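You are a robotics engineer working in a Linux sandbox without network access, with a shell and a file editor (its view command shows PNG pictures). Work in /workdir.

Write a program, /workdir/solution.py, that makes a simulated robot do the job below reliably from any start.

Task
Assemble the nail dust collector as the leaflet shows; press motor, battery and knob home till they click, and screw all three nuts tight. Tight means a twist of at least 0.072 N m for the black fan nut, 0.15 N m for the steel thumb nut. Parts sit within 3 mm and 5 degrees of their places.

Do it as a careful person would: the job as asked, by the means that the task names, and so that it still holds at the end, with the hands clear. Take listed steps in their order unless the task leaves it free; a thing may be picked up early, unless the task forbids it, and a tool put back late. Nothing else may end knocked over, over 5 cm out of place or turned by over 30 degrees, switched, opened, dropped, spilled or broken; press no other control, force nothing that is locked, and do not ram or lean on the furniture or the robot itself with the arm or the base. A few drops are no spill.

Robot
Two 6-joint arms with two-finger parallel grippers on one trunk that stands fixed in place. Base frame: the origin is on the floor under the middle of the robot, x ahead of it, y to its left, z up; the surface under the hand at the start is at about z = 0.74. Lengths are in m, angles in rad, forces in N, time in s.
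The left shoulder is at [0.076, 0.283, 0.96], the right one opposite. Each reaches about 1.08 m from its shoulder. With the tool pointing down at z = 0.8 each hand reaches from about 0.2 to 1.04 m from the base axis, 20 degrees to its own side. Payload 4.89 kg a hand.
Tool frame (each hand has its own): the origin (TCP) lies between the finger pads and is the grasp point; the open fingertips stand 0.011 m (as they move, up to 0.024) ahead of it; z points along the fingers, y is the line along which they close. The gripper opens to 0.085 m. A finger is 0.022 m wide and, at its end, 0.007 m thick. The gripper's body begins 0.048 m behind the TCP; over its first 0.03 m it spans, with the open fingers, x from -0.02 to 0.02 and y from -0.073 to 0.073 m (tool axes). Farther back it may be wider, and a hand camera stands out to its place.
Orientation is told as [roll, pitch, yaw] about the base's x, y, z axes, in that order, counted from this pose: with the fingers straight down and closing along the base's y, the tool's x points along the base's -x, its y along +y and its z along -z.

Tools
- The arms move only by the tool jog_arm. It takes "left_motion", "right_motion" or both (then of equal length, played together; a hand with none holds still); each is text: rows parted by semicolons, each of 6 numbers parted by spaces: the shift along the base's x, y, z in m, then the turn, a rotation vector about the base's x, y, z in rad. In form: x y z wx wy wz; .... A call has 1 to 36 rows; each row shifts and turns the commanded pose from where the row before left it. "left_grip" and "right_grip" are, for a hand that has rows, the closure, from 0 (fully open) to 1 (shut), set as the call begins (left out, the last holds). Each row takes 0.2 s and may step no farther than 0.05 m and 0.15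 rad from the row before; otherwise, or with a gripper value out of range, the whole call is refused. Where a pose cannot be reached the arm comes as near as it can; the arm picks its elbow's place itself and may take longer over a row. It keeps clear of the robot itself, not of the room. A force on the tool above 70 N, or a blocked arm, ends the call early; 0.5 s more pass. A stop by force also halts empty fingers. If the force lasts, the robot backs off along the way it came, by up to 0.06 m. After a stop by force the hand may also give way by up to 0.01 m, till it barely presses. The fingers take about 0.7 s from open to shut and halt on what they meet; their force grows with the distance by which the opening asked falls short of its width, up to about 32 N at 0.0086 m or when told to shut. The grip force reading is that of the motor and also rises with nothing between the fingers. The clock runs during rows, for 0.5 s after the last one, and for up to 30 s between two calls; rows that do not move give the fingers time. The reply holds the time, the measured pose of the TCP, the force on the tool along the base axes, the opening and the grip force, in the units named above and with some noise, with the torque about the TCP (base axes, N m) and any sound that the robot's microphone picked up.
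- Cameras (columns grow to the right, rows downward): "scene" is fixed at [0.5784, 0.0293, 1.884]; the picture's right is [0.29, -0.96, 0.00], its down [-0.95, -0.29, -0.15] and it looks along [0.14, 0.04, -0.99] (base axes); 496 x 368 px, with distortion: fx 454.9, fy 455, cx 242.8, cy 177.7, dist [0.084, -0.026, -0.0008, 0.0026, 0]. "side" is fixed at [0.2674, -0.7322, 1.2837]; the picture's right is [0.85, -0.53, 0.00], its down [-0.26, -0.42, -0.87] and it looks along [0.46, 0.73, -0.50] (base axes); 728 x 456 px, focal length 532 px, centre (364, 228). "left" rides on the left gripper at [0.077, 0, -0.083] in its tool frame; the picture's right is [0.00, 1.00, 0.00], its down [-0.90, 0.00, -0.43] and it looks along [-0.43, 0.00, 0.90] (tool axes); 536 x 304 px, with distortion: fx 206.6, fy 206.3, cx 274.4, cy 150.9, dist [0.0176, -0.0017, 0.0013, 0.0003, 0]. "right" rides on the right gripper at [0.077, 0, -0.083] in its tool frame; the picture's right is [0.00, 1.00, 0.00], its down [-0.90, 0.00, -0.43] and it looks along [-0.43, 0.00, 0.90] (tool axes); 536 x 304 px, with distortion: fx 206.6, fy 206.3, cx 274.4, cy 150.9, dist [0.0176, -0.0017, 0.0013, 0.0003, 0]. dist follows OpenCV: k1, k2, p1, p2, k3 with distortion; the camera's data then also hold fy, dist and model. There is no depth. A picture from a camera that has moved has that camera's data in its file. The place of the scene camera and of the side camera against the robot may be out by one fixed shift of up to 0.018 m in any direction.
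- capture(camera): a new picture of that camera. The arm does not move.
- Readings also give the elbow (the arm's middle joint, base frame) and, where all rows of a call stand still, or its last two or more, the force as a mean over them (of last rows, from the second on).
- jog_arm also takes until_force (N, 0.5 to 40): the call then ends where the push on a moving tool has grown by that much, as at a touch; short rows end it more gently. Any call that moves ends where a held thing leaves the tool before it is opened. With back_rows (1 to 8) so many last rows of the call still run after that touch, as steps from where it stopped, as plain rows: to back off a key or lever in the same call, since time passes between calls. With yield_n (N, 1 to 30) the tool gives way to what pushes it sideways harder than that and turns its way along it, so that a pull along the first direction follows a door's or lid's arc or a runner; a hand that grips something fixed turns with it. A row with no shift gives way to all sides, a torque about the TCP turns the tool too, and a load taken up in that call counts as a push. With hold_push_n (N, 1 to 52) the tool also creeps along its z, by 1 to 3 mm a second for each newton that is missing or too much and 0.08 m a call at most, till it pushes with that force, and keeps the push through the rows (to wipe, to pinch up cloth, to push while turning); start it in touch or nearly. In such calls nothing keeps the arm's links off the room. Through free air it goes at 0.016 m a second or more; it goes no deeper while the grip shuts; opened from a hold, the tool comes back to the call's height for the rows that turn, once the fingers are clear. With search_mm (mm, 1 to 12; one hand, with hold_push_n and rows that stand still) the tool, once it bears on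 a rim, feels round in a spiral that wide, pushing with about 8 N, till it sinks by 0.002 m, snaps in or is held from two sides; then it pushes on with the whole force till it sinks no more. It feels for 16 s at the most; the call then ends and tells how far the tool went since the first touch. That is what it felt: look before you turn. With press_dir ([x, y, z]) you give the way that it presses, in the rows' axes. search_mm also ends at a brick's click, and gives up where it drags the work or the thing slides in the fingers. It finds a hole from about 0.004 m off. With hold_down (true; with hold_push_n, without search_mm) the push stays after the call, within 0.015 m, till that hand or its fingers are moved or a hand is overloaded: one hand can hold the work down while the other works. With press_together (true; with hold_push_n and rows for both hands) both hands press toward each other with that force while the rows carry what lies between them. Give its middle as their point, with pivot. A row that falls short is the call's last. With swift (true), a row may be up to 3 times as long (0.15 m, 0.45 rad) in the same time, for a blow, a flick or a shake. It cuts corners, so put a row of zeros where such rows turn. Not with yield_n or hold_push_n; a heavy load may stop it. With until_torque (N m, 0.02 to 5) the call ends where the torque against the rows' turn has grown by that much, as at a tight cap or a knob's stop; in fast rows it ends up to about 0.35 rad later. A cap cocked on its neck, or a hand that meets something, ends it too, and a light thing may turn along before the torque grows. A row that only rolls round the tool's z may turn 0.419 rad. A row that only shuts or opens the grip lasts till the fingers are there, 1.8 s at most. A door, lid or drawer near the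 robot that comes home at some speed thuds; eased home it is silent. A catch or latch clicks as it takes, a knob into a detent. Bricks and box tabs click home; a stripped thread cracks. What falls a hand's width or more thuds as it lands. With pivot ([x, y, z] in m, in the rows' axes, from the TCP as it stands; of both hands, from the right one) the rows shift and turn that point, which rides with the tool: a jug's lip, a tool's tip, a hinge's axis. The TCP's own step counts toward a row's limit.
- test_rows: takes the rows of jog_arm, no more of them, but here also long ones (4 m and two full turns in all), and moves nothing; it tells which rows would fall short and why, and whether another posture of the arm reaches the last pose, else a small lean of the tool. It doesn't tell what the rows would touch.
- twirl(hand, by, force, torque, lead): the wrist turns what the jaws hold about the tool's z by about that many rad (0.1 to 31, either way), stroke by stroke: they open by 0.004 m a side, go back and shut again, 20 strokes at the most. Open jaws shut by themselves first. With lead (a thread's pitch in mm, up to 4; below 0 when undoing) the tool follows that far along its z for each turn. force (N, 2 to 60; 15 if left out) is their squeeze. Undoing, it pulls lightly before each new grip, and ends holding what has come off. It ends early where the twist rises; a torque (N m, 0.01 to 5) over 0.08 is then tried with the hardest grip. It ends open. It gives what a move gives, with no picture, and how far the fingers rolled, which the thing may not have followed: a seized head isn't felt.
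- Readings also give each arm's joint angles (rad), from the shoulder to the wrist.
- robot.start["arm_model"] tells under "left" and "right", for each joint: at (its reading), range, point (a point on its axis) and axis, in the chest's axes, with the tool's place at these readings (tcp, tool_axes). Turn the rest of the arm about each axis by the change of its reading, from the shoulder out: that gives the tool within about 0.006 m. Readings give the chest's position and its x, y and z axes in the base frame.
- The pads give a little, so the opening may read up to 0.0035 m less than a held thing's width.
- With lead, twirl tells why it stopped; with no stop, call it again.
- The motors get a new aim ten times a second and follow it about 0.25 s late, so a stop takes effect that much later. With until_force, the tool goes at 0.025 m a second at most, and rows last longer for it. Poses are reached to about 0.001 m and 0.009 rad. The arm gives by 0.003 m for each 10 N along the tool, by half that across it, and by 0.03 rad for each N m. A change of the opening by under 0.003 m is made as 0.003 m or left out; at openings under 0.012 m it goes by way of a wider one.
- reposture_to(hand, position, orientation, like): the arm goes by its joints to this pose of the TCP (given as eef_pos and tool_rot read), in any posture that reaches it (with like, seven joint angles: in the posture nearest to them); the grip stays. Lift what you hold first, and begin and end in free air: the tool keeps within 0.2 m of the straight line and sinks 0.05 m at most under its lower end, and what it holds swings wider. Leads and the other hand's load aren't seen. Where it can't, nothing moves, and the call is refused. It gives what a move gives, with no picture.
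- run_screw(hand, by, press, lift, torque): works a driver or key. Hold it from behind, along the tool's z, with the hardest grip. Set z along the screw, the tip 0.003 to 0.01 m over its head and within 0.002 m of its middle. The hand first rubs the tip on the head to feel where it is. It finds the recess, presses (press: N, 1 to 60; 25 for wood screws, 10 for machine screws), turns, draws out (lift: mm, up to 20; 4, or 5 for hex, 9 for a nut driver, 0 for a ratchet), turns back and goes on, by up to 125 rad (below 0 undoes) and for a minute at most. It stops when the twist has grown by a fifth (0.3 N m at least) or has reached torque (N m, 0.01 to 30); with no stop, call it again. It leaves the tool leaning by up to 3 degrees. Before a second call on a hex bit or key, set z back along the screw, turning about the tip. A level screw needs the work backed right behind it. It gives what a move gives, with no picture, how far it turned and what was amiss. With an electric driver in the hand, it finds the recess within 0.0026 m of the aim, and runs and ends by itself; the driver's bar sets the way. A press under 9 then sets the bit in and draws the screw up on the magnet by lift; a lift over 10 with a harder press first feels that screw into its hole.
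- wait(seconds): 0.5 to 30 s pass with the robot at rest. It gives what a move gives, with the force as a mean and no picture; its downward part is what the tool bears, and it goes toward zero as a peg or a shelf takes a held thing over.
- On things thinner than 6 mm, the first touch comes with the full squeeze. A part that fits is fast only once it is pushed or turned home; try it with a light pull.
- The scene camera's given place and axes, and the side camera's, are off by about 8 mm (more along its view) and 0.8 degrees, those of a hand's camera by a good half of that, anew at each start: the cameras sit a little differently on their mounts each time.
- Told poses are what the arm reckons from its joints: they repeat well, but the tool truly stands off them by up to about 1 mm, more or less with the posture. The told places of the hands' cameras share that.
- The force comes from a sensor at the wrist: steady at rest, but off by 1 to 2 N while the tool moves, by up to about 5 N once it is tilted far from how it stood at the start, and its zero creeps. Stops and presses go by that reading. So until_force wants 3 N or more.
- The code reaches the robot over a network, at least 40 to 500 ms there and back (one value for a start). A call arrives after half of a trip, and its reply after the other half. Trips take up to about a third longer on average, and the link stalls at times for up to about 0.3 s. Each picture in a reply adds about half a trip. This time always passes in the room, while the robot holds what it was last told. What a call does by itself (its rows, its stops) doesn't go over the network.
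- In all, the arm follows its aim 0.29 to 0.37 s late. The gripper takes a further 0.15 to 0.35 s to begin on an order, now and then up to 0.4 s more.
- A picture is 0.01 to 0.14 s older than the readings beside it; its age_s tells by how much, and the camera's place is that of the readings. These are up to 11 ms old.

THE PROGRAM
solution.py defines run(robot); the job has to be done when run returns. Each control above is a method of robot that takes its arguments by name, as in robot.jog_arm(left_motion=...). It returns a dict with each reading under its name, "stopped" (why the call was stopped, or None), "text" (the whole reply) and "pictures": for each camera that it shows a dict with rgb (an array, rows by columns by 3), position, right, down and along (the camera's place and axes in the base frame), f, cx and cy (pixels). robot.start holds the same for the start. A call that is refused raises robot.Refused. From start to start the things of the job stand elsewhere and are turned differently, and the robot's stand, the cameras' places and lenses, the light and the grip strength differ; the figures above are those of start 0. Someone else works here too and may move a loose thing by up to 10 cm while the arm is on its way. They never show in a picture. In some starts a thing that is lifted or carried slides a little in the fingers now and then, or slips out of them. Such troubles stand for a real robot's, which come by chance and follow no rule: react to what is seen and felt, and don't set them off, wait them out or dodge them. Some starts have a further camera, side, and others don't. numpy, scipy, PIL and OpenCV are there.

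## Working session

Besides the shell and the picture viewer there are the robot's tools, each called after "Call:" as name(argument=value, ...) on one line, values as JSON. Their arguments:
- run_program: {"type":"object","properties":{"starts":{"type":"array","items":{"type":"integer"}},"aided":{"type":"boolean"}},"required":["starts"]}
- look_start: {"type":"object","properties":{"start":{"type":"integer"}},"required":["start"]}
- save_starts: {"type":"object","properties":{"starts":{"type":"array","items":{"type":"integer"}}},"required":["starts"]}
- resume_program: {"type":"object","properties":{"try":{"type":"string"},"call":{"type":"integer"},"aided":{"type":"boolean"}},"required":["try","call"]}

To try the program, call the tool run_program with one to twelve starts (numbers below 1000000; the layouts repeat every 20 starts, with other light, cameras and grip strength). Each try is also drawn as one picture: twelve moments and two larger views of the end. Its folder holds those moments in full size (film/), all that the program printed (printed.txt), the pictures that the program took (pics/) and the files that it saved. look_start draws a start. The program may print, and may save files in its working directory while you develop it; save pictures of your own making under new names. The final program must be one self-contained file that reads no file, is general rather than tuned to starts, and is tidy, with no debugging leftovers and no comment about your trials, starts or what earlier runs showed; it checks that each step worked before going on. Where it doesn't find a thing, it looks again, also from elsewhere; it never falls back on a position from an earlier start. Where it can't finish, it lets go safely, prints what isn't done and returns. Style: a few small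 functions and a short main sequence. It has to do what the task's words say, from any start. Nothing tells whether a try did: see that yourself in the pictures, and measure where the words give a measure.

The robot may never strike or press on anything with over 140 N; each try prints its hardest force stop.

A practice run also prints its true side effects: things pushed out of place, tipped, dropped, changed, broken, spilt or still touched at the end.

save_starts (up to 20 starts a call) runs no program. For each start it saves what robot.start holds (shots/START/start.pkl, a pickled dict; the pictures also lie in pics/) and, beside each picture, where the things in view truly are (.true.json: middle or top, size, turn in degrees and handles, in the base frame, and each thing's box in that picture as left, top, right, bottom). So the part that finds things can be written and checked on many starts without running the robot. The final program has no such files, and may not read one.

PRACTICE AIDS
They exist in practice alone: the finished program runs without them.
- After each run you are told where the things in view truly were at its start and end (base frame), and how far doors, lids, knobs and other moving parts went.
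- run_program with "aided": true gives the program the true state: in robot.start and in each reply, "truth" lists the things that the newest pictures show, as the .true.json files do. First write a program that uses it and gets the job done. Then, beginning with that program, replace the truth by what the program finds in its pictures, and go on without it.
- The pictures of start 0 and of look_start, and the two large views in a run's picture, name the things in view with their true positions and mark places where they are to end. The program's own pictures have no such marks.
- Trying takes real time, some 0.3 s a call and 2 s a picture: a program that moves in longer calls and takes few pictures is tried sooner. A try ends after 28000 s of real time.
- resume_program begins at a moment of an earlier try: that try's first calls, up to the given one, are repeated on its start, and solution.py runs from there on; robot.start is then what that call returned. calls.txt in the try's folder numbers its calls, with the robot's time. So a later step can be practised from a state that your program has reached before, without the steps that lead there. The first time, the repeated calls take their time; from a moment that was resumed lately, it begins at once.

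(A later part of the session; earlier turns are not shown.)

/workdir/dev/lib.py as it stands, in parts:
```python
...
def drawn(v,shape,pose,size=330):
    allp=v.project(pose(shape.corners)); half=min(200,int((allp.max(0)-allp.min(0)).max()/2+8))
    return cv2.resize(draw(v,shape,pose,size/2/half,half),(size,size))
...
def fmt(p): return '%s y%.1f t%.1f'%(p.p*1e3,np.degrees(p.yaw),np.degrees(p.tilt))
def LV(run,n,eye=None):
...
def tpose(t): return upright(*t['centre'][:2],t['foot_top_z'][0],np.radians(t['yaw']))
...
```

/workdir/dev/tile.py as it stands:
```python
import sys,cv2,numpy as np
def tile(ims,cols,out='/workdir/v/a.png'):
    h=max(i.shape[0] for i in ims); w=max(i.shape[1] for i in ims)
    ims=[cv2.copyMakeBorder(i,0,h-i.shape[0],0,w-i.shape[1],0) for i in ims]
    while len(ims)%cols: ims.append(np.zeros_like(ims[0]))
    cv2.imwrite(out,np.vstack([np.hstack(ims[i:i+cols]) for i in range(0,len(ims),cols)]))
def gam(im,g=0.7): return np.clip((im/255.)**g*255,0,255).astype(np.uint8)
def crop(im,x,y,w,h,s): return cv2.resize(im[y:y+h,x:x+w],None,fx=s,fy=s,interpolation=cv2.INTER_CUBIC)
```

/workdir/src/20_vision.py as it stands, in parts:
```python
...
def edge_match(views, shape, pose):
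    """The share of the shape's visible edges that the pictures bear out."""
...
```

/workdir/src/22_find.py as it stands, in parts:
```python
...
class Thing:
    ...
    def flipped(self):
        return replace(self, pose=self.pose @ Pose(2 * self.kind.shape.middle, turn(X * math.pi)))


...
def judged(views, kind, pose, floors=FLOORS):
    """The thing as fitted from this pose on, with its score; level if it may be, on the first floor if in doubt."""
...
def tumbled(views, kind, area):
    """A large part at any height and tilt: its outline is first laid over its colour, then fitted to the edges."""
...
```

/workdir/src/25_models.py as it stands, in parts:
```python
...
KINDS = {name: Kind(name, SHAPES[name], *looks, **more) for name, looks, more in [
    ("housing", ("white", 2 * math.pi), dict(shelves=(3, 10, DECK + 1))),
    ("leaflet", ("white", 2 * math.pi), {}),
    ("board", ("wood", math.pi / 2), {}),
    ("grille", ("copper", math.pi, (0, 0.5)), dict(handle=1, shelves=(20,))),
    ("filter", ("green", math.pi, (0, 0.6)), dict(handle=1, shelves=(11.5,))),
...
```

```bash
cd /workdir; cat > /tmp/a.py <<'E'
from lib import *
run='026_start88'
eye=None; vs=[]
for n in (120,121,122):
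    v=LV(run,n,eye); eye=v.eye; vs.append(v)
t=[t for t in vs[0].truth if 'grille' in t['name']][0]; print(t)
k=KINDS['grille']; S=k.shape
up=judged(vs,k,tpose(t)); print(fmt(up.pose),up.score, edge_match(vs,S,up.pose))
tb=tumbled(vs,k,np.array(t['centre'][:2])+[[-.15],[.15]]); print(fmt(tb.pose),tb.score)
f=tb.flipped(); print(fmt(f.pose))
ims=[drawn(v,S,p,400) for p in (up.pose,tb.pose) for v in vs]
cv2.imwrite('/workdir/v/a.png',np.vstack([np.hstack(ims[:3]),np.hstack(ims[3:])]))
E
OMP_NUM_THREADS=1 ./py /tmp/a.py
```

```text
{'name': 'copper grille', 'centre': [0.633, -0.07, 0.828], 'size': [0.14, 0.164, 0.033], 'yaw': -88.0, 'tilt': 1, 'foot_top_z': [0.81, 0.847]}
[633.2 -69.6 811.3] y-88.5 t1.4 0.6694853077159539 0.6694853077159539
[643.7 -68.4 748. ] y-93.6 t0.0 0.2871547647994473
[643.7 -68.4 781. ] y0.0 t180.0
```

View /workdir/v/a.png

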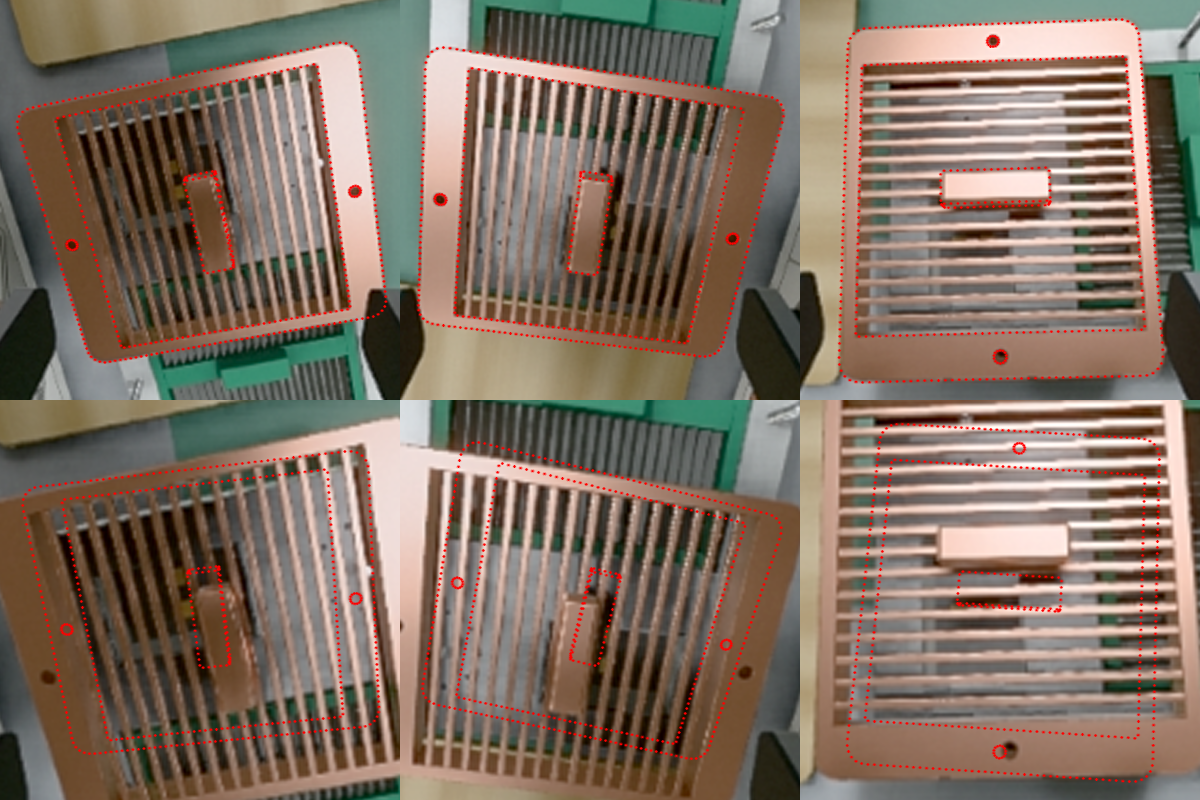

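```bash
cd /workdir; W=220 ./stp 026_start92 1 | head -70; W=220 ./stp 026_start92 2 | head -40;  W=220 ./stp 026_start92 3 | head -40
```

```text
63@95 install =========== motor
73@139 search -> motor [598.2 446.7 748. ] y-101.4 t0.0 s0.61 v30
73@139 inspect -> left motor [598.2 446.7 748. ] y-101.4 t0.0 s0.61 v30
73@139 best_grasp -> price 0 sq 1 wall 48 str 426 [598.2 446.7 778.7] head -0.20 tilt 0.00 w38 o54 room {} v30
78@150 l feel{6} [598. 446.8 778.2] yaw -0.20 F [0.4 0.5 0.1] T [-6. 8. 2.] w 54.5 ff 0 
80@153 take -> w 37.9 held [ 0.1 0. -30.5] y-90.0 t0.0 v31
84@162 DROP motor 17/21 over [-82.4 -2.9 113.7]
84@162 TROUBLE the motor was dropped motor [657.4 114.6 853.7] y-85.7 t0.2 s0.00
93@174 refit_housing -> True [669.1 33. 740. ] y-83.8 t0.0 ['0.64', '0.74'] v33
101@186 search -> motor [660.3 107.1 751.4] y85.0 t7.9 s0.53 v36
101@186 inspect -> left motor [660.3 107.1 751.4] y85.0 t7.9 s0.53 v36
101@186 best_grasp -> price 55 sq 0 wall 320 str 563 [660. 105.2 779.2] head 1.48 tilt 0.05 w38 o54 room {'housing': 1.2} v36
106@209 l feel{6} [660.7 105.1 778.9] yaw 1.49 F [0.2 0.2 0.4] T [-1. 4. 2.] w 54.0 ff 0 
108@212 take -> w 37.9 held [ 3.2 -0. -27.3] y-0.1 t5.0 v37
108@212 set_down left
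108@212 free_spot -> [460.8 3. 740. ] v37
111@222 l feel{4} [455.2 2.6 769.1] yaw 0.00 F [0.6 0. 1. ] T [2. 9. 3.] w 37.9 ff 45 r11 touch
125@242 search -> motor [460.9 2.5 740. ] y0.1 t0.0 s0.64 v40
125@242 inspect -> left motor [460.9 2.5 740. ] y0.1 t0.0 s0.64 v40
125@242 best_grasp -> price 0 sq 1 wall 423 str 466 [460.9 2.5 770.7] head 0.00 tilt 0.00 w38 o54 room {} v40
130@249 l feel{6} [460.5 2.8 770.9] yaw -0.00 F [0.6 0.5 0.5] T [-6. 9. 2.] w 54.0 ff 0 
132@252 take -> w 37.9 held [ 0.2 0. -31.2] y0.0 t0.0 v41
136@260 check_load v42 was 0.43 slid 0.56 dz 0.6 free 0.56 d [-0.1 -0. 0.6] t0.6
136@260 refit_housing -> True [669.3 33.2 740. ] y-83.9 t0.0 ['0.42', '0.57', '0.64'] v42
139@265 l feel{5} [664.9 74.7 779.6] yaw 0.10 F [0.6 0.4 0.7] T [-5. 5. 1.] w 37.9 ff 44 r10 touch
139@265 lower -> 1.4 at [ 0.2 -0.2] v42
139@265 bring_in -> goal [664.7 74.9 778.2] off [ 0.2 -0.2 1.4] v42
140@268 l {push 30} [665. 74.9 778.2] yaw 0.10 F [-7.6 4.1 28.2] T [ 5. 28. -1.] w 37.9 ff 44 HEARD snap 
141@271 l {push 4} [665. 74.9 778.2] yaw 0.10 F [0.1 0.5 2.9] T [ 0. 7. -2.] w 37.9 ff 45 
147@280 refit_housing -> True [669.1 33. 740. ] y-83.8 t0.0 ['0.57', '0.69'] v44
147@280 install =========== impeller
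157@295 search -> impeller [734.8 263.5 748. ] y45.6 t0.0 s0.69 v47
157@295 inspect -> left impeller [734.8 263.5 748. ] y45.6 t0.0 s0.69 v47
157@295 best_grasp -> price 0 sq 1 wall 192 str 584 [734.8 263.5 785.7] head 0.01 tilt 0.00 w26 o42 room {} v47
162@303 l feel{6} [734.6 263.6 785.4] yaw 0.01 F [0.2 0.5 0.4] T [-5. 3. 1.] w 42.4 ff 0 
164@306 take -> w 25.6 held [ 0. 0. -37.6] y45.0 t0.0 v48
168@314 DROP impeller 12/14 over [-42. 0. 114.4]
168@314 TROUBLE the impeller was dropped impeller [664.6 74.7 854.4] y51.3 t0.1 s0.00
176@324 refit_housing -> True [669. 33.1 740. ] y-83.8 t0.0 ['0.59', '0.66'] v50
182@335 search -> impeller [672.3 109.4 796.5] y5.1 t36.8 s0.56 v53
182@335 inspect -> left impeller [672.3 109.4 796.5] y5.1 t36.8 s0.56 v53
182@335 best_grasp -> price 28 sq 0 wall 458 str 620 [666.4 90. 826.3] head 1.27 tilt 0.55 w25 o41 room {} v53
187@346 l feel{6} [666.2 89.4 826.3] yaw 1.27 F [ 0. -0.8 2.6] T [-3. 4. 8.] w 41.2 ff 0 
189@349 take -> w 25.6 held [ 2.2 0. -36.6] y-67.7 t5.3 v54
189@349 set_down left
189@349 free_spot -> [462. 3.1 740. ] v54
192@359 l feel{4} [463.7 3.3 776.7] yaw 0.00 F [0.1 0.2 1.1] T [-5. 6. 1.] w 25.6 ff 44 r13 touch
206@379 search -> impeller [462.7 3.5 740. ] y-67.5 t0.0 s0.65 v57
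206@379 inspect -> left impeller [462.7 3.5 740. ] y-67.5 t0.0 s0.65 v57
206@379 best_grasp -> price 0 sq 1 wall 422 str 468 [462.7 3.5 777.7] head -0.39 tilt 0.00 w26 o42 room {} v57
211@387 l feel{6} [463.1 3.7 777.7] yaw -0.39 F [0.7 0.3 0.7] T [-4. 10. 2.] w 42.4 ff 0 
213@390 take -> w 25.6 held [ -0.3 0. -37.9] y-45.0 t0.0 v58
217@397 check_load v59 was 0.36 slid 0.39 dz 0.5 free 0.41 d [-0.1 0. 0.5] t1.4
217@397 refit_housing -> True [669. 33. 740.] y-83.9 t0.0 ['0.41', '0.56', '0.66'] v59
220@406 l feel{5} [664.9 74.7 794.2] yaw 0.11 F [-0.9 1.3 4.9] T [-3. 8. 2.] w 25.6 ff 45 
220@406 lower -> -0.2 at [ 0.1 -0.1] v59
220@406 bring_in -> goal [664.8 74.8 794.4] off [ 0.1 -0.1 -0.2] v59
226@416 refit_housing -> True [669.2 33. 740. ] y-83.8 t0.0 ['0.60', '0.71'] v61
226@416 check_place -> [ 0.2 -0.3 0.3] y0.1 t1.3 m0.53 v61
226@416 install =========== fan_nut
236@432 search -> fan_nut [636.6 355.8 748. ] y-101.9 t0.0 s0.70 v64
236@432 inspect -> left fan_nut [636.6 355.8 748. ] y-101.9 t0.0 s0.70 v64
236@432 best_grasp -> price 6 sq 1 wall 116 str 468 [636.6 355.8 774.8] head 0.05 tilt 0.00 w20 o36 room {'board': 4.0} v64
241@440 l feel{6} [636.8 355.3 774.6] yaw 0.06 F [0.6 0.5 0.5] T [-5. 9. 2.] w 35.6 ff 0 
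243@443 take -> w 19.6 held [ 0.4 0. -26.5] y-105.0 t0.0 v65
247@452 DROP fan_nut 19/21 over [-42.5 0.5 112.9]
247@452 TROUBLE the fan_nut was dropped fan_nut [665.1 75.3 852.9] y29.5 t0.3 s0.00
253@462 refit_housing -> True [669. 33. 740.] y-83.7 t0.0 ['0.68', '0.78'] v67
259@472 search -> fan_nut [665. 75.1 785.9] y-83.8 t4.0 s0.61 v70
259@472 inspect -> left fan_nut [665. 75.1 785.9] y-83.8 t4.0 s0.61 v70
259@472 best_grasp -> price 2 sq 1 wall 365 str 579 [663.3 74.4 812.6] head 0.37 tilt 0.07 w20 o36 room {'housing': 7.2} v70
264@482 l feel{6} [663.4 74.1 812.2] yaw 0.37 F [0.5 0.5 0.9] T [-4. 10. 2.] w 35.6 ff 0 
266@485 take -> w 19.6 held [ 0.3 0. -26.8] y-105.0 t0.0 v71
267@487 l {} [663.1 73.9 879.9] yaw 0.37 F [ 1.2 0.4 -1.1] T [-3. 18. 1.] w 19.6 ff 45 HEARD pop 
270@492 check_load v72 was 0.34 slid 0.34 dz -0.0 free 0.41 d [-0.6 -0.7 -0.1] t8.1
270@492 refit_housing -> True [668.9 33. 740. ] y-83.7 t0.0 ['0.28', '0.68', '0.78'] v72
273@498 l feel{5} [664.1 75.5 816.5] yaw 2.35 F [0.3 0.4 0.9] T [-1. 2. 1.] w 19.6 ff 45 r9 touch
273@498 lower -> 7.2 at [-0.1 0.6] v72
274@501 l {push 5} [664.1 75.6 816.5] yaw 2.35 F [0.2 0.4 3.6] T [-2. 8. 1.] w 19.6 ff 45 
278@506 l feel{5} [664.9 73.5 816.8] yaw 2.35 F [0.7 0.7 0.4] T [-8. 10. 0.] w 19.6 ff 45 r7 touch
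278@506 lower -> 7.5 at [-0.3 -0.3] v72
279@509 l {push 5} [665. 73.6 816.7] yaw 2.35 F [0.3 1.2 3.2] T [-15. 12. 1.] w 19.6 ff 45 
283@514 l feel{5} [664.8 73.7 816.4] yaw 2.35 F [0.7 0.9 0.8] T [-8. 10. 1.] w 19.6 ff 45 r8 touch
283@514 lower -> 7.1 at [1. 0.2] v72
284@517 l {push 5} [664.4 73.8 816.4] yaw 2.35 F [0.1 1.7 5.2] T [-12. 14. 0.] w 19.6 ff 45 
288@523 l feel{5} [663.2 74.6 816.8] yaw 2.35 F [ 2.3 0.6 -0.2] T [-5. 2. 2.] w 19.6 ff 45 r8 touch
288@523 lower -> 7.5 at [0.5 0.1] v72
289@526 l {push 5} [663.4 74.5 816.5] yaw 2.35 F [3.1 0.9 2.9] T [-2. -1. 2.] w 19.6 ff 44 
293@531 l feel{5} [663.8 75.6 816.3] yaw 2.35 F [1.6 0.4 0.8] T [-1. 4. 2.] w 19.6 ff 45 r8 touch
293@531 lower -> 7.0 at [ 0.7 -0.4] v72
294@534 l {push 5} [663.4 75.6 816.3] yaw 2.35 F [3.4 0.9 4.3] T [2. 7. 1.] w 19.6 ff 45 
298@540 l feel{5} [664.4 75.8 816. ] yaw 2.35 F [ 1.1 -0.8 -0.2] T [-11. 8. 0.] w 19.6 ff 45 r8 touch
298@540 lower -> 6.7 at [-0.2 -0.6] v72
299@542 l {push 5} [664.3 76.1 816.1] yaw 2.35 F [ 0.7 -2.6 2.4] T [-17. 9. 0.] w 19.6 ff 45 
299@542 bring_in -> goal [664.5 74.6 809.3] off [-0.2 1.5 6.8] v72
300@547 l {'until_torque': 0.08, push 10, 'yield_n': 2} [665.6 76.3 816.2] yaw -2.35 F [0.9 0.4 8. ] T [-9. -1. 3.] w 19.6 ff 45 
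303@554 l feel{5} [664.6 76.6 796.4] yaw -2.35 F [0.9 0.8 0.6] T [-8. 10. 2.] w 34.4 ff 0 
305@558 l {push 30} [665. 76.2 796.9] yaw -2.35 F [-7.3 4.3 31.1] T [-7. 19. -3.] w 25.6 ff 45 
306@561 l {push 4} [664.9 76.1 796.9] yaw -2.35 F [0.9 0.6 3.3] T [-8. 2. 2.] w 25.6 ff 45 
```

```bash
cd /workdir; W=170 ./stp 026_start92 8 | grep -v refit_ | head -70
```

```text
621@1147 install =========== battery
636@1174 search -> battery [ 568.1 -402.6 744.2] y-101.7 t14.2 s0.73 v155
636@1174 inspect -> right battery [ 568.1 -402.6 744.2] y-101.7 t14.2 s0.73 v155
636@1174 best_grasp -> price 0 sq 1 wall 990 str 386 [ 565.4 -415.9 798.2] head -0.20 tilt 0.25 w38 o54 room {} v155
641@1181 r feel{6} [ 565.3 -416. 798. ] yaw -0.20 F [-0.7 -0.9 0.2] T [12. -5. -4.] w 54.5 ff 0 
643@1184 take -> w 37.9 held [ 0.2 -0. -55.6] y-90.0 t0.0 v156
647@1194 DROP battery 17/24 over [155.4 -18. 114.9]
647@1194 TROUBLE the battery was dropped battery [ 667.8 -123.6 854.9] y-88.3 t3.6 s0.00
666@1220 search -> battery [664.1 -97.4 746. ] y-84.7 t24.8 s0.35 v161
666@1220 inspect -> right battery [664.1 -97.4 746. ] y-84.7 t24.8 s0.35 v161
666@1220 best_grasp -> price 10 sq 1 wall 705 str 546 [ 668. -120.4 796.5] head 0.09 tilt 0.43 w38 o46 room {'housing': 3.9} v161
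671@1258 r feel{6} [ 668.7 -122.5 797.7] yaw 0.09 F [-0.8 -4.2 0.9] T [-1. -8. -5.] w 46.8 ff 2 r9 touch
671@1258 TROUBLE the battery can't be reached: the fingers met something
686@1281 search -> battery [664.4 -92. 756.2] y-85.5 t93.3 s0.41 v167
686@1281 inspect -> right battery [664.4 -92. 756.2] y-85.5 t93.3 s0.41 v167
686@1281 best_grasp -> price 45 sq 0 wall 737 str 531 [ 667. -117.3 768. ] head 1.68 tilt 0.55 w60 o76 room {'board': 2.2} v167
689@1290 TROUBLE the battery is not where it was
702@1311 search -> battery [663.3 -90.1 762.4] y-83.9 t100.8 s0.44 v173
702@1311 inspect -> right battery [663.3 -90.1 762.4] y-83.9 t100.8 s0.44 v173
702@1311 best_grasp -> price 53 sq 0 wall 738 str 525 [ 666.4 -118.8 769.7] head -1.46 tilt 0.85 w60 o76 room {'board': 4.1} v173
705@1328 TROUBLE the battery is not where it was
733@1363 take_stock -> leaflet [839. 49. 740.] y-90.0 t0.0 s0.37
 board [ 671.3 -252.3 740. ] y-0.1 t0.0 s0.60
 board [671.4 331.3 740. ] y-0.2 t0.0 s0.53
 pad [ 710.2 -390.5 745.4] y-87.7 t16.0 s0.47
 knob [589. 339.4 748. ] y-1.6 t0.0 s0.58 v186
743@1391 search -> battery [ 666.7 -145.6 772.1] y98.9 t94.0 s0.35 v191
750@1428 search -> battery [ 668. -144.6 771.4] y98.1 t95.5 s0.19 v194
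757@1452 search -> battery [ 664.4 -102.8 764.3] y-84.6 t82.5 s0.60 v197
765@1469 search -> battery [663.5 -96.4 745.7] y-84.5 t24.4 s0.34 v200
765@1469 inspect -> left battery [663.5 -96.4 745.7] y-84.5 t24.4 s0.34 v200
765@1469 best_grasp -> price 26 sq 1 wall 648 str 794 [ 667.5 -121.8 802.3] head 0.10 tilt 0.43 w38 o46 room {'housing': 5.9} v200
770@1507 l feel{6} [ 667.5 -121.4 801.4] yaw 0.17 F [-0.9 -0.1 1.8] T [ -3. -15. -1.] w 46.3 ff 0 
773@1513 TROUBLE the battery was missed
789@1542 search -> battery [ 664.7 -100.9 740. ] y94.6 t0.0 s0.64 v206
789@1542 inspect -> right battery [ 664.7 -100.9 740. ] y94.6 t0.0 s0.64 v206
789@1542 best_grasp -> price 27 sq 0 wall 710 str 559 [ 664.9 -102.8 774.9] head 1.65 tilt 0.15 w60 o76 room {'housing': 8.9} v206
794@1555 r feel{6} [ 664.1 -102.8 774.6] yaw 1.65 F [-0.5 -1.1 -0.2] T [15. -3. -3.] w 76.4 ff 0 
796@1558 take -> w 60.1 held [ -3.2 0. -34.7] y0.0 t8.6 v207
796@1558 set_down right
796@1558 free_spot -> [454.5 3.4 740. ] v207
799@1567 r feel{4} [452.7 2.7 775.1] yaw 0.00 F [-0.1 -0.7 0.1] T [15. 1. -1.] w 60.1 ff 44 r11 touch
818@1599 search -> battery [454. 3.2 740. ] y0.3 t0.0 s0.88 v212
818@1599 inspect -> left battery [454. 3.2 740. ] y0.3 t0.0 s0.88 v212
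818@1599 best_grasp -> price 2 sq 1 wall 422 str 464 [454. 3.2 795.7] head -1.57 tilt 0.00 w38 o54 room {} v212
819@1599 FAILED battery
819@1599 TROUBLE giving up
```

```bash
cd /workdir; W=170 ./stp 026_start87 8 | grep -v "refit_\|free_spot\|inspect\|feel{6" | head -70
```

```text
971@1967 install =========== battery
986@1994 search -> battery [ 435.9 -453.6 740. ] y42.8 t0.0 s0.97 v299
986@1994 best_grasp -> price 1 sq 1 wall 956 str 265 [ 435.9 -453.6 795.7] head -0.82 tilt 0.00 w38 o54 room {} v299
993@2005 take -> w 38.1 held [ -0.7 0. -56. ] y90.0 t0.0 v300
997@2014 DROP battery 17/26 over [177.9 -61.6 107.2]
997@2014 TROUBLE the battery was dropped battery [ 595.7 -184.5 847.2] y81.4 t0.2 s0.00
1016@2041 search -> battery [ 597.9 -189.4 768. ] y-111.9 t90.6 s0.62 v305
1016@2041 best_grasp -> price 31 sq 0 wall 776 str 371 [ 587.1 -216.2 778.8] head 1.19 tilt 0.55 w60 o76 room {} v305
1023@2062 take -> w 59.8 held [ 18.8 -0. -24. ] y180.0 t59.1 v306
1023@2062 set_down right
1026@2075 r feel{4} [422. -8. 773.] yaw -1.00 F [ 1.8 -3.4 -0.8] T [45. 23. -7.] w 59.8 ff 42 r12 touch
1045@2108 search -> battery [417.3 -0. 740. ] y121.6 t0.0 s0.90 v311
1045@2108 best_grasp -> price 1 sq 1 wall 377 str 442 [417.3 -0. 795.7] head 0.55 tilt 0.00 w38 o54 room {} v311
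1052@2118 take -> w 38.1 held [ -0.1 0. -55.4] y90.0 t0.0 v312
1056@2126 check_load v313 was 0.62 slid 0.67 dz -0.4 free 0.71 d [-0.4 -0.2 -0.3] t1.0
1059@2130 l feel{5} [665.3 -67.6 882.2] yaw 0.14 F [ 0.3 0.2 -0.8] T [1. 0. 2.] w 38.1 ff 42 r4 touch
1059@2130 lower -> 46.8 at [ 0.7 -0.4] v313
1060@2148 l {push 12, 'search_mm': 4} [665.7 -67.1 882. ] yaw 0.14 F [-2.3 0.7 8.1] T [14. 4. 2.] w 38.1 ff 41 the left tool went since the first touch: [0.001, 0.0006, 0
1065@2153 check_load v314 was 0.29 slid 0.63 dz 2.9 free 0.72 d [-1. -0.2 3.4] t1.4
1068@2157 l feel{5} [665.4 -67.6 882.2] yaw 0.15 F [0.9 0.1 3. ] T [ 4. -1. 1.] w 38.1 ff 42 r4 touch
1068@2157 lower -> 46.8 at [ 0.6 -0.5] v314
1069@2174 l {push 12, 'search_mm': 4} [666.1 -66.7 882.1] yaw 0.13 F [-2.8 1. 9. ] T [14. 5. 4.] w 38.1 ff 42 the left tool went since the first touch: [0.0008, 0.0006, 0
1074@2180 check_load v315 was 0.29 slid 0.63 dz 2.9 free 0.72 d [-0.9 -0.2 3.4] t1.0
1077@2184 l feel{5} [666. -66.7 882.1] yaw 0.15 F [0.9 0.1 1.8] T [4. 0. 0.] w 38.1 ff 42 r4 touch
1077@2184 lower -> 46.7 at [0.9 0.3] v315
1078@2201 l {push 12, 'search_mm': 4} [666.8 -66.5 882. ] yaw 0.14 F [-1.8 1. 5.3] T [ 0. -11. 2.] w 38.1 ff 42 the left tool went since the first touch: [0.0014, 0.0008,
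1079@2202 TROUBLE the battery does not find its way in
1080@2204 set_down left
1083@2213 l feel{4} [400.3 1.2 799.9] yaw 0.01 F [-0.3 -2.8 0.5] T [28. 8. 22.] w 38.1 ff 41 r12 touch
1101@2241 search -> battery [419.6 1.6 786.3] y0.0 t180.0 s0.89 v320
1101@2241 best_grasp -> price 209 sq 0 wall 385 str 366 [410.9 1.4 778.4] head 0.02 tilt 0.55 w38 o54 room {} v320
1108@2252 take -> w 38.1 held [10.4 -0. 2.3] y90.0 t148.5 v321
1108@2252 set_down left
1111@2260 l feel{4} [424.1 -11.8 783.7] yaw -1.00 F [ 0.2 0.1 -1.8] T [19. 16. 11.] w 38.1 ff 42 r13 touch
1125@2283 search -> battery [430.5 -22.4 771.3] y32.1 t90.2 s0.66 v324
1125@2283 best_grasp -> price 31 sq 0 wall 273 str 312 [414.1 3.8 785.4] head -1.01 tilt 0.55 w38 o54 room {} v324
1132@2300 take -> w 38.1 held [ 19.4 0. -28.6] y90.1 t58.7 v325
1132@2300 set_down left
1135@2307 l feel{4} [423. -10. 778.8] yaw -1.00 F [ 0.7 0.1 -1.3] T [21. 18. 11.] w 38.1 ff 42 r12 touch
1149@2330 search -> battery [416.3 0.7 740. ] y32.6 t0.0 s0.65 v328
1149@2330 best_grasp -> price 1 sq 1 wall 376 str 441 [416.3 0.7 795.7] head -1.00 tilt 0.00 w38 o54 room {} v328
1156@2342 take -> w 38.1 held [ -0.4 0. -55.6] y90.0 t0.0 v329
1160@2349 check_load v330 was 0.31 slid 0.49 dz 1.0 free 0.51 d [-0.5 0.3 1.2] t0.6
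1163@2355 l feel{5} [665.3 -67.1 852.6] yaw 0.15 F [0. 0.2 0. ] T [-5. 2. 4.] w 38.1 ff 42 r15 touch
1163@2355 lower -> 17.0 at [0.4 0.1] v330
1164@2358 l {push 12} [665.7 -66.3 848.7] yaw 0.15 F [-2.4 2.4 10.9] T [-24. 7. 1.] w 38.1 ff 42 
1165@2366 l {push 12, 'search_mm': 4} [667.9 -66.9 835.9] yaw 0.17 F [-0.3 0. 0.1] T [-1. 5. 3.] w 38.1 ff 41 r10 it sank and bears again, or is held from two sides the l
1165@2366 bring_in -> goal [664.9 -67.2 835.6] off [3. 0.3 0.3] v330
1166@2369 l {push 30} [668.4 -66.7 835.4] yaw 0.17 F [-6.1 5.1 29.1] T [-18. 27. 5.] w 38.1 ff 42 
1167@2371 l {push 4} [668.4 -66.9 835.6] yaw 0.17 F [-0.2 0.6 2.2] T [-12. 4. 7.] w 38.1 ff 41 
1168@2374 l {push 45} [668.6 -66.9 833.5] yaw 0.17 F [-8.7 6.9 41.2] T [12. 20. 3.] w 38.1 ff 41 
1169@2377 l {push 4} [668.3 -67. 833.7] yaw 0.17 F [0.1 0.2 2.7] T [ -8. -15. 2.] w 38.1 ff 42 
1170@2380 l {push 45} [668.4 -67. 833.4] yaw 0.17 F [-9.4 7.2 43.2] T [11. 19. 2.] w 38.1 ff 42 
1171@2382 l {push 4} [668.6 -66.9 833.6] yaw 0.17 F [0.5 0.3 2.7] T [-11. -7. 2.] w 38.1 ff 42 
1171@2382 TROUBLE the battery does not click
1172@2384 set_down left
1175@2394 l feel{4} [398.7 0.2 801.1] yaw 0.00 F [-0.8 -2.9 0.1] T [33. 1. 22.] w 38.1 ff 42 r13 touch
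1191@2418 FAILED battery
1191@2418 TROUBLE giving up
```

```bash
cd /workdir; W=170 ./stp 026_start91 9 | grep -v "refit_\|free_spot\|inspect\|feel{6" | head -60; W=170 ./stp 026_start90 9 | grep -v "refit_\|free_spot\|inspect\|feel{6" | head -40
```

```text
640@1158 install =========== pad
655@1184 search -> pad [ 647.1 -398. 748. ] y-10.7 t0.0 s0.54 v171
655@1184 best_grasp -> price 1 sq 1 wall 952 str 476 [ 647.1 -398. 777.7] head 1.38 tilt 0.00 w56 o72 room {} v171
662@1213 take -> w 56.0 held [ -0.6 0. -30. ] y-90.0 t0.0 v172
666@1221 DROP pad 13/18 over [128.5 24.5 117.7]
666@1221 TROUBLE the pad was dropped pad [ 628.9 -156.4 857.7] y-72.9 t0.1 s0.00
681@1243 search -> pad [ 624.4 -226.7 758.4] y-116.5 t2.2 s0.50 v177
691@1270 search -> pad [ 624.5 -226. 777.7] y-115.1 t178.6 s0.73 v180
691@1270 best_grasp -> price 213 sq 0 wall 769 str 665 [ 634. -230.3 772.4] head -0.46 tilt 0.85 w56 o72 room {'board': 5.8} v180
698@1299 take -> w 56.0 held [-10.9 -0. -4.8] y90.0 t131.3 v181
698@1299 set_down right
701@1310 r feel{4} [381.8 0.5 800.8] yaw 0.00 F [0.4 0.6 1.5] T [-3. 11. -6.] w 56.0 ff 43 r13 touch
720@1342 search -> pad [438.4 -2.2 769.3] y-148.7 t179.4 s0.71 v186
730@1371 search -> pad [438.3 -2.6 769.5] y-128.2 t179.0 s0.72 v189
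730@1371 best_grasp -> price 210 sq 0 wall 389 str 377 [431.2 -2.2 766.8] head -0.02 tilt 0.55 w55 o72 room {} v189
737@1382 take -> w 56.0 held [ 7.6 -0. -1.9] y90.0 t148.8 v190
737@1382 set_down left
741@1391 l feel{4} [398.4 5.4 798.6] yaw 0.50 F [-0.8 -2.5 2.8] T [ 31. -23. -22.] w 56.0 ff 43 r12 touch
755@1411 search -> pad [343.4 -24.3 769.6] y86.0 t179.3 s0.75 v193
765@1441 search -> pad [343.4 -24. 769.4] y153.1 t179.1 s0.77 v196
765@1441 best_grasp -> price 208 sq 0 wall 322 str 470 [352.5 -18.6 764.1] head 0.52 tilt 0.85 w56 o72 room {} v196
772@1453 take -> w 56.0 held [-11.3 -0. -4.8] y90.0 t130.4 v197
772@1453 set_down left
775@1461 l feel{4} [383.2 0.6 800.7] yaw 0.01 F [0.5 0.9 0. ] T [-15. 0. -9.] w 56.0 ff 44 r13 touch
789@1481 search -> pad [439.2 -0.1 769.4] y34.9 t179.4 s0.74 v200
799@1509 search -> pad [439.3 -0.2 769.6] y-2.6 t179.6 s0.69 v203
799@1509 best_grasp -> price 210 sq 0 wall 386 str 375 [432.1 0.1 767. ] head -0.02 tilt 0.55 w56 o72 room {} v203
806@1520 take -> w 56.0 held [ 7.1 -0. -1.7] y-90.0 t148.8 v204
806@1520 set_down left
810@1530 l feel{4} [399.1 6.1 797.8] yaw 0.50 F [-0.2 -1.9 1.8] T [ 19. -7. -20.] w 56.0 ff 42 r12 touch
824@1551 search -> pad [343.1 -23.4 769. ] y-173.7 t179.4 s0.72 v207
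834@1581 search -> pad [343.1 -22.9 769.5] y-72.5 t179.2 s0.76 v210
834@1581 best_grasp -> price 208 sq 0 wall 324 str 473 [352.4 -17.8 764.2] head 0.51 tilt 0.85 w56 o72 room {} v210
841@1592 take -> w 56.0 held [-11. 0. -4.5] y-90.0 t130.5 v211
841@1592 set_down left
844@1600 l feel{4} [382.5 0.8 800.3] yaw -0.00 F [1.2 1. 0. ] T [-18. -1. -10.] w 56.0 ff 43 r12 touch
850@1609 FAILED pad
850@1609 TROUBLE giving up
841@1645 install =========== pad
851@1661 search -> pad [ 746.8 -403.4 747.7] y23.5 t10.8 s0.51 v243
851@1661 best_grasp -> price 1 sq 1 wall 900 str 630 [ 752.2 -404.7 776.8] head -1.16 tilt 0.19 w56 o72 room {} v243
858@1690 take -> w 56.0 held [ 0.3 0. -29.9] y90.0 t0.0 v244
860@1694 r {} [ 717.9 -299.8 799.6] yaw -0.79 F [-0.9 0.1 -0.3] T [ -3. -14. -2.] w 29.3 ff 1 r7 the held thing left the tool
861@1696 TROUBLE the pad slipped out pad [ 714.6 -300.5 770. ] y44.8 t7.2 s0.00
878@1724 search -> pad [ 727.9 -354.7 770.7] y-123.2 t177.1 s0.49 v249
888@1755 search -> pad [ 727.9 -354.7 771.6] y62.8 t177.4 s0.48 v252
888@1755 best_grasp -> price 219 sq 0 wall 806 str 513 [ 726.3 -351.1 771. ] head -1.00 tilt 0.55 w56 o72 room {'board': 4.0} v252
895@1783 take -> w 56.0 held [ 3.5 -0. -1.9] y-90.0 t147.8 v253
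895@1783 set_down right
897@1789 r {} [ 515.5 -247.6 805.1] yaw -1.00 F [-0.2 0. 0.1] T [ 1. -2. -5.] w 0.0 ff 23 r14 the held thing left the tool
898@1791 TROUBLE the pad slipped out pad [ 517.5 -250.6 803.8] y-146.7 t155.1 s0.00
911@1814 search -> pad [ 529.1 -268.4 769.9] y-67.4 t178.7 s0.52 v258
911@1814 best_grasp -> price 221 sq 0 wall 719 str 362 [ 527.2 -264.9 769.4] head -1.02 tilt 0.55 w55 o72 room {'board': 2.3} v258
918@1837 take -> w 56.0 held [ 3.1 -0. -2.8] y90.0 t147.6 v259
918@1837 set_down right
922@1848 r feel{4} [426.9 -9.5 795.5] yaw -1.00 F [-3.5 1.3 0.2] T [ -4. -29. -17.] w 56.0 ff 28 r12 touch
941@1881 search -> pad [451.7 -51.3 769.4] y-158.5 t178.4 s0.78 v264
951@1910 search -> pad [451.5 -51.5 769.6] y-133.2 t178.4 s0.74 v267
951@1910 best_grasp -> price 211 sq 0 wall 324 str 376 [448. -45.1 766.9] head -1.01 tilt 0.55 w56 o72 room {} v267
958@1923 take -> w 56.0 held [ 7.1 -0. -1.7] y90.0 t148.3 v268
958@1923 set_down left
962@1932 l feel{4} [429. -2.8 797.9] yaw -0.50 F [1.4 0.1 2. ] T [-1. -5. 8.] w 56.0 ff 29 r13 touch
976@1955 search -> pad [379.6 24. 769.4] y-147.2 t178.1 s0.79 v271
986@1986 search -> pad [379.7 24. 769.5] y-136.4 t178.7 s0.78 v274
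986@1986 best_grasp -> price 210 sq 0 wall 465 str 613 [389. 19.3 764.3] head -0.50 tilt 0.85 w56 o72 room {} v274
993@1998 take -> w 56.0 held [-10.5 -0. -4.6] y90.0 t131.1 v275
993@1998 set_down left
996@2006 l feel{4} [411.8 2.2 800.2] yaw 0.00 F [1.5 0.3 2.4] T [-7. 34. -2.] w 56.0 ff 28 r12 touch
1010@2027 search -> pad [464.4 2.4 769.4] y21.8 t179.3 s0.73 v278
1020@2057 search -> pad [464.2 2.5 769.8] y2.0 t179.4 s0.71 v281
1020@2057 best_grasp -> price 210 sq 0 wall 382 str 390 [457.1 2.6 767.1] head 0.00 tilt 0.55 w56 o72 room {} v281
1027@2069 take -> w 56.0 held [ 7.1 -0. -1.9] y-90.0 t148.9 v282
1027@2069 set_down left
1031@2078 l feel{4} [428.5 -3.3 798.3] yaw -0.50 F [ 1.4 -0.2 2.1] T [-2. 2. 7.] w 56.0 ff 29 r12 touch
1043@2096 FAILED pad
1043@2096 TROUBLE giving up
```

```bash
cd /workdir; ls runs | cut -d_ -f1 | uniq -c | tr '\n' ' '; echo; for f in runs/01[4-9]_*/log.txt runs/02*/log.txt; do grep -H "slipped out" $f | sed 's#runs/##; s#/log.txt:# #; s/TROUBLE the //; s/slipped out \w* //' ; done | cut -c1-110
```

```text
      1 002       1 003       1 004       1 005       1 006       1 007       2 008       4 009      10 010       4 011       1 012      10 013       4 014      12 015      12 016      12 017      12 018      12 019       1 020       1 021      12 022       1 023       1 024      12 025      12 026 
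015_start47 78@132 motor slipped out
015_start48 250@497 grille slipped out
015_start48 296@590 grille slipped out
015_start48 574@1236 pad slipped out
015_start49 156@253 fan_nut slipped out
015_start49 462@894 thumb_nut slipped out
015_start49 614@1216 thumb_nut slipped out
015_start57 145@243 fan_nut slipped out
015_start57 193@315 fan_nut slipped out
015_start62 78@134 motor slipped out
015_start62 361@739 thumb_nut slipped out
015_start62 490@1020 thumb_nut slipped out
015_start62 1066@2402 thumb_nut slipped out
015_start62 1066@2402 thumb_nut slipped out
016_start48 83@155 motor [573.4 206.4 788.4] y-101.3 t0.5 s0.00
016_start48 277@532 filter [622.6  28.7 853.9] y93.1 t0.1 s0.00
016_start48 455@901 thumb_nut [ 530.9 -200.4  808.1] y98.5 t0.2 s0.00
016_start48 586@1158 battery [ 619.4 -136.5  857.4] y92.2 t1.9 s0.00
016_start49 262@455 filter [721.5 421.1 764.9] y94.5 t6.0 s0.00
016_start49 480@842 thumb_nut [ 588.1 -391.2  783.8] y148.0 t28.0 s0.00
016_start49 507@884 thumb_nut [ 553.1 -233.2  758.3] y1.1 t18.4 s0.00
016_start49 672@1156 pad [ 770.5 -304.3  772.3] y67.3 t6.0 s0.00
016_start54 83@171 motor [607.9 371.4 763.4] y9.3 t0.1 s0.00
016_start54 110@219 motor [627.  255.5 790. ] y1.0 t0.1 s0.00
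016_start54 637@1293 knob [517.9 -20.5 765.9] y0.2 t0.2 s0.00
016_start57 391@682 thumb_nut [ 776.2 -140.9  838.2] y54.5 t0.2 s0.00
016_start62 521@1010 pad [ 634.6 -266.1  771.7] y-126.2 t0.0 s0.00
017_start20 397@936 filter [737.4  73.8 870.2] y76.0 t12.4 s0.00
017_start31 167@317 impeller [663.5 138.5 807. ] y8.8 t6.5 s0.00
017_start33 278@613 fan_nut [656.6 129.  833.3] y86.6 t0.1 s0.00
018_start64 245@421 filter [688.6 223.2 766.6] y62.6 t2.8 s0.00
018_start65 83@148 motor [635.1 357.6 769.3] y-169.4 t0.3 s0.00
018_start65 332@593 thumb_nut [ 325.2 -249.4  754.8] y0.2 t0.4 s0.00
018_start66 305@556 thumb_nut [ 514.6 -118.9  842.3] y59.2 t0.2 s0.00
018_start67 83@167 motor [502.3 283.5 766.4] y54.9 t10.2 s0.00
018_start67 277@535 filter [658.  277.  775.3] y134.1 t4.0 s0.00
018_start68 84@139 motor [623.5  28.8 788.1] y92.3 t0.3 s0.00
018_start68 427@762 thumb_nut [ 582.7 -122.3  857.9] y111.0 t0.1 s0.00
018_start70 305@538 thumb_nut [ 549.2 -193.1  809.1] y27.2 t0.4 s0.00
018_start74 412@753 thumb_nut [ 538.1 -257.2  762.6] y28.0 t0.0 s0.00
018_start74 624@1139 knob [507.6 159.6 762.7] y-0.0 t0.4 s0.00
019_start64 83@146 motor [564.6 227.6 775.5] y-3.7 t0.4 s0.00
022_start64 145@246 fan_nut [593.4 120.5 852.4] y75.4 t0.3 s0.00
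022_start71 183@340 fan_nut [391.5  -0.8 754. ] y0.1 t0.3 s0.00
025_start77 332@684 grille [635.7 -52.8 830.9] y175.7 t0.1 s0.00
025_start77 975@2138 thumb_nut [681.8  21.7 797.7] y32.8 t0.1 s0.00
025_start78 489@1063 battery [ 535.8 -441.7  764.4] y70.2 t13.1 s0.00
025_start84 601@1288 knob [479.1 254.9 763.1] y-2.6 t0.2 s0.00
025_start85 83@162 motor [639.8 321.7 788.2] y8.3 t0.1 s0.00
025_start86 602@1243 knob [464.5  84.3 763.2] y-0.9 t0.3 s0.00
026_start64 254@425 fan_nut [591.6 174.3 801. ] y31.3 t0.3 s0.00
026_start64 291@479 fan_nut [592.6 139.  851.5] y50.6 t0.3 s0.00
026_start64 345@564 filter [761.7 370.5 764. ] y40.4 t5.1 s0.00
026_start64 431@709 grille [614.1 -28.8 864.3] y-47.1 t6.8 s0.00
026_start64 513@846 thumb_nut [495.6  35.6 857.6] y134.5 t0.2 s0.00
026_start85 836@1654 thumb_nut [462.1  -3.9 768.2] y58.4 t179.9 s0.00
026_start90 672@1345 thumb_nut [418.5   4.2 754.5] y1.5 t0.2 s0.00
026_start90 861@1696 pad [ 714.6 -300.5  770. ] y44.8 t7.2 s0.00
026_start90 898@1791 pad [ 517.5 -250.6  803.8] y-146.7 t155.1 s0.00
026_start93 514@1053 grille [673.5  21.1 819.2] y84.7 t0.2 s0.00
```

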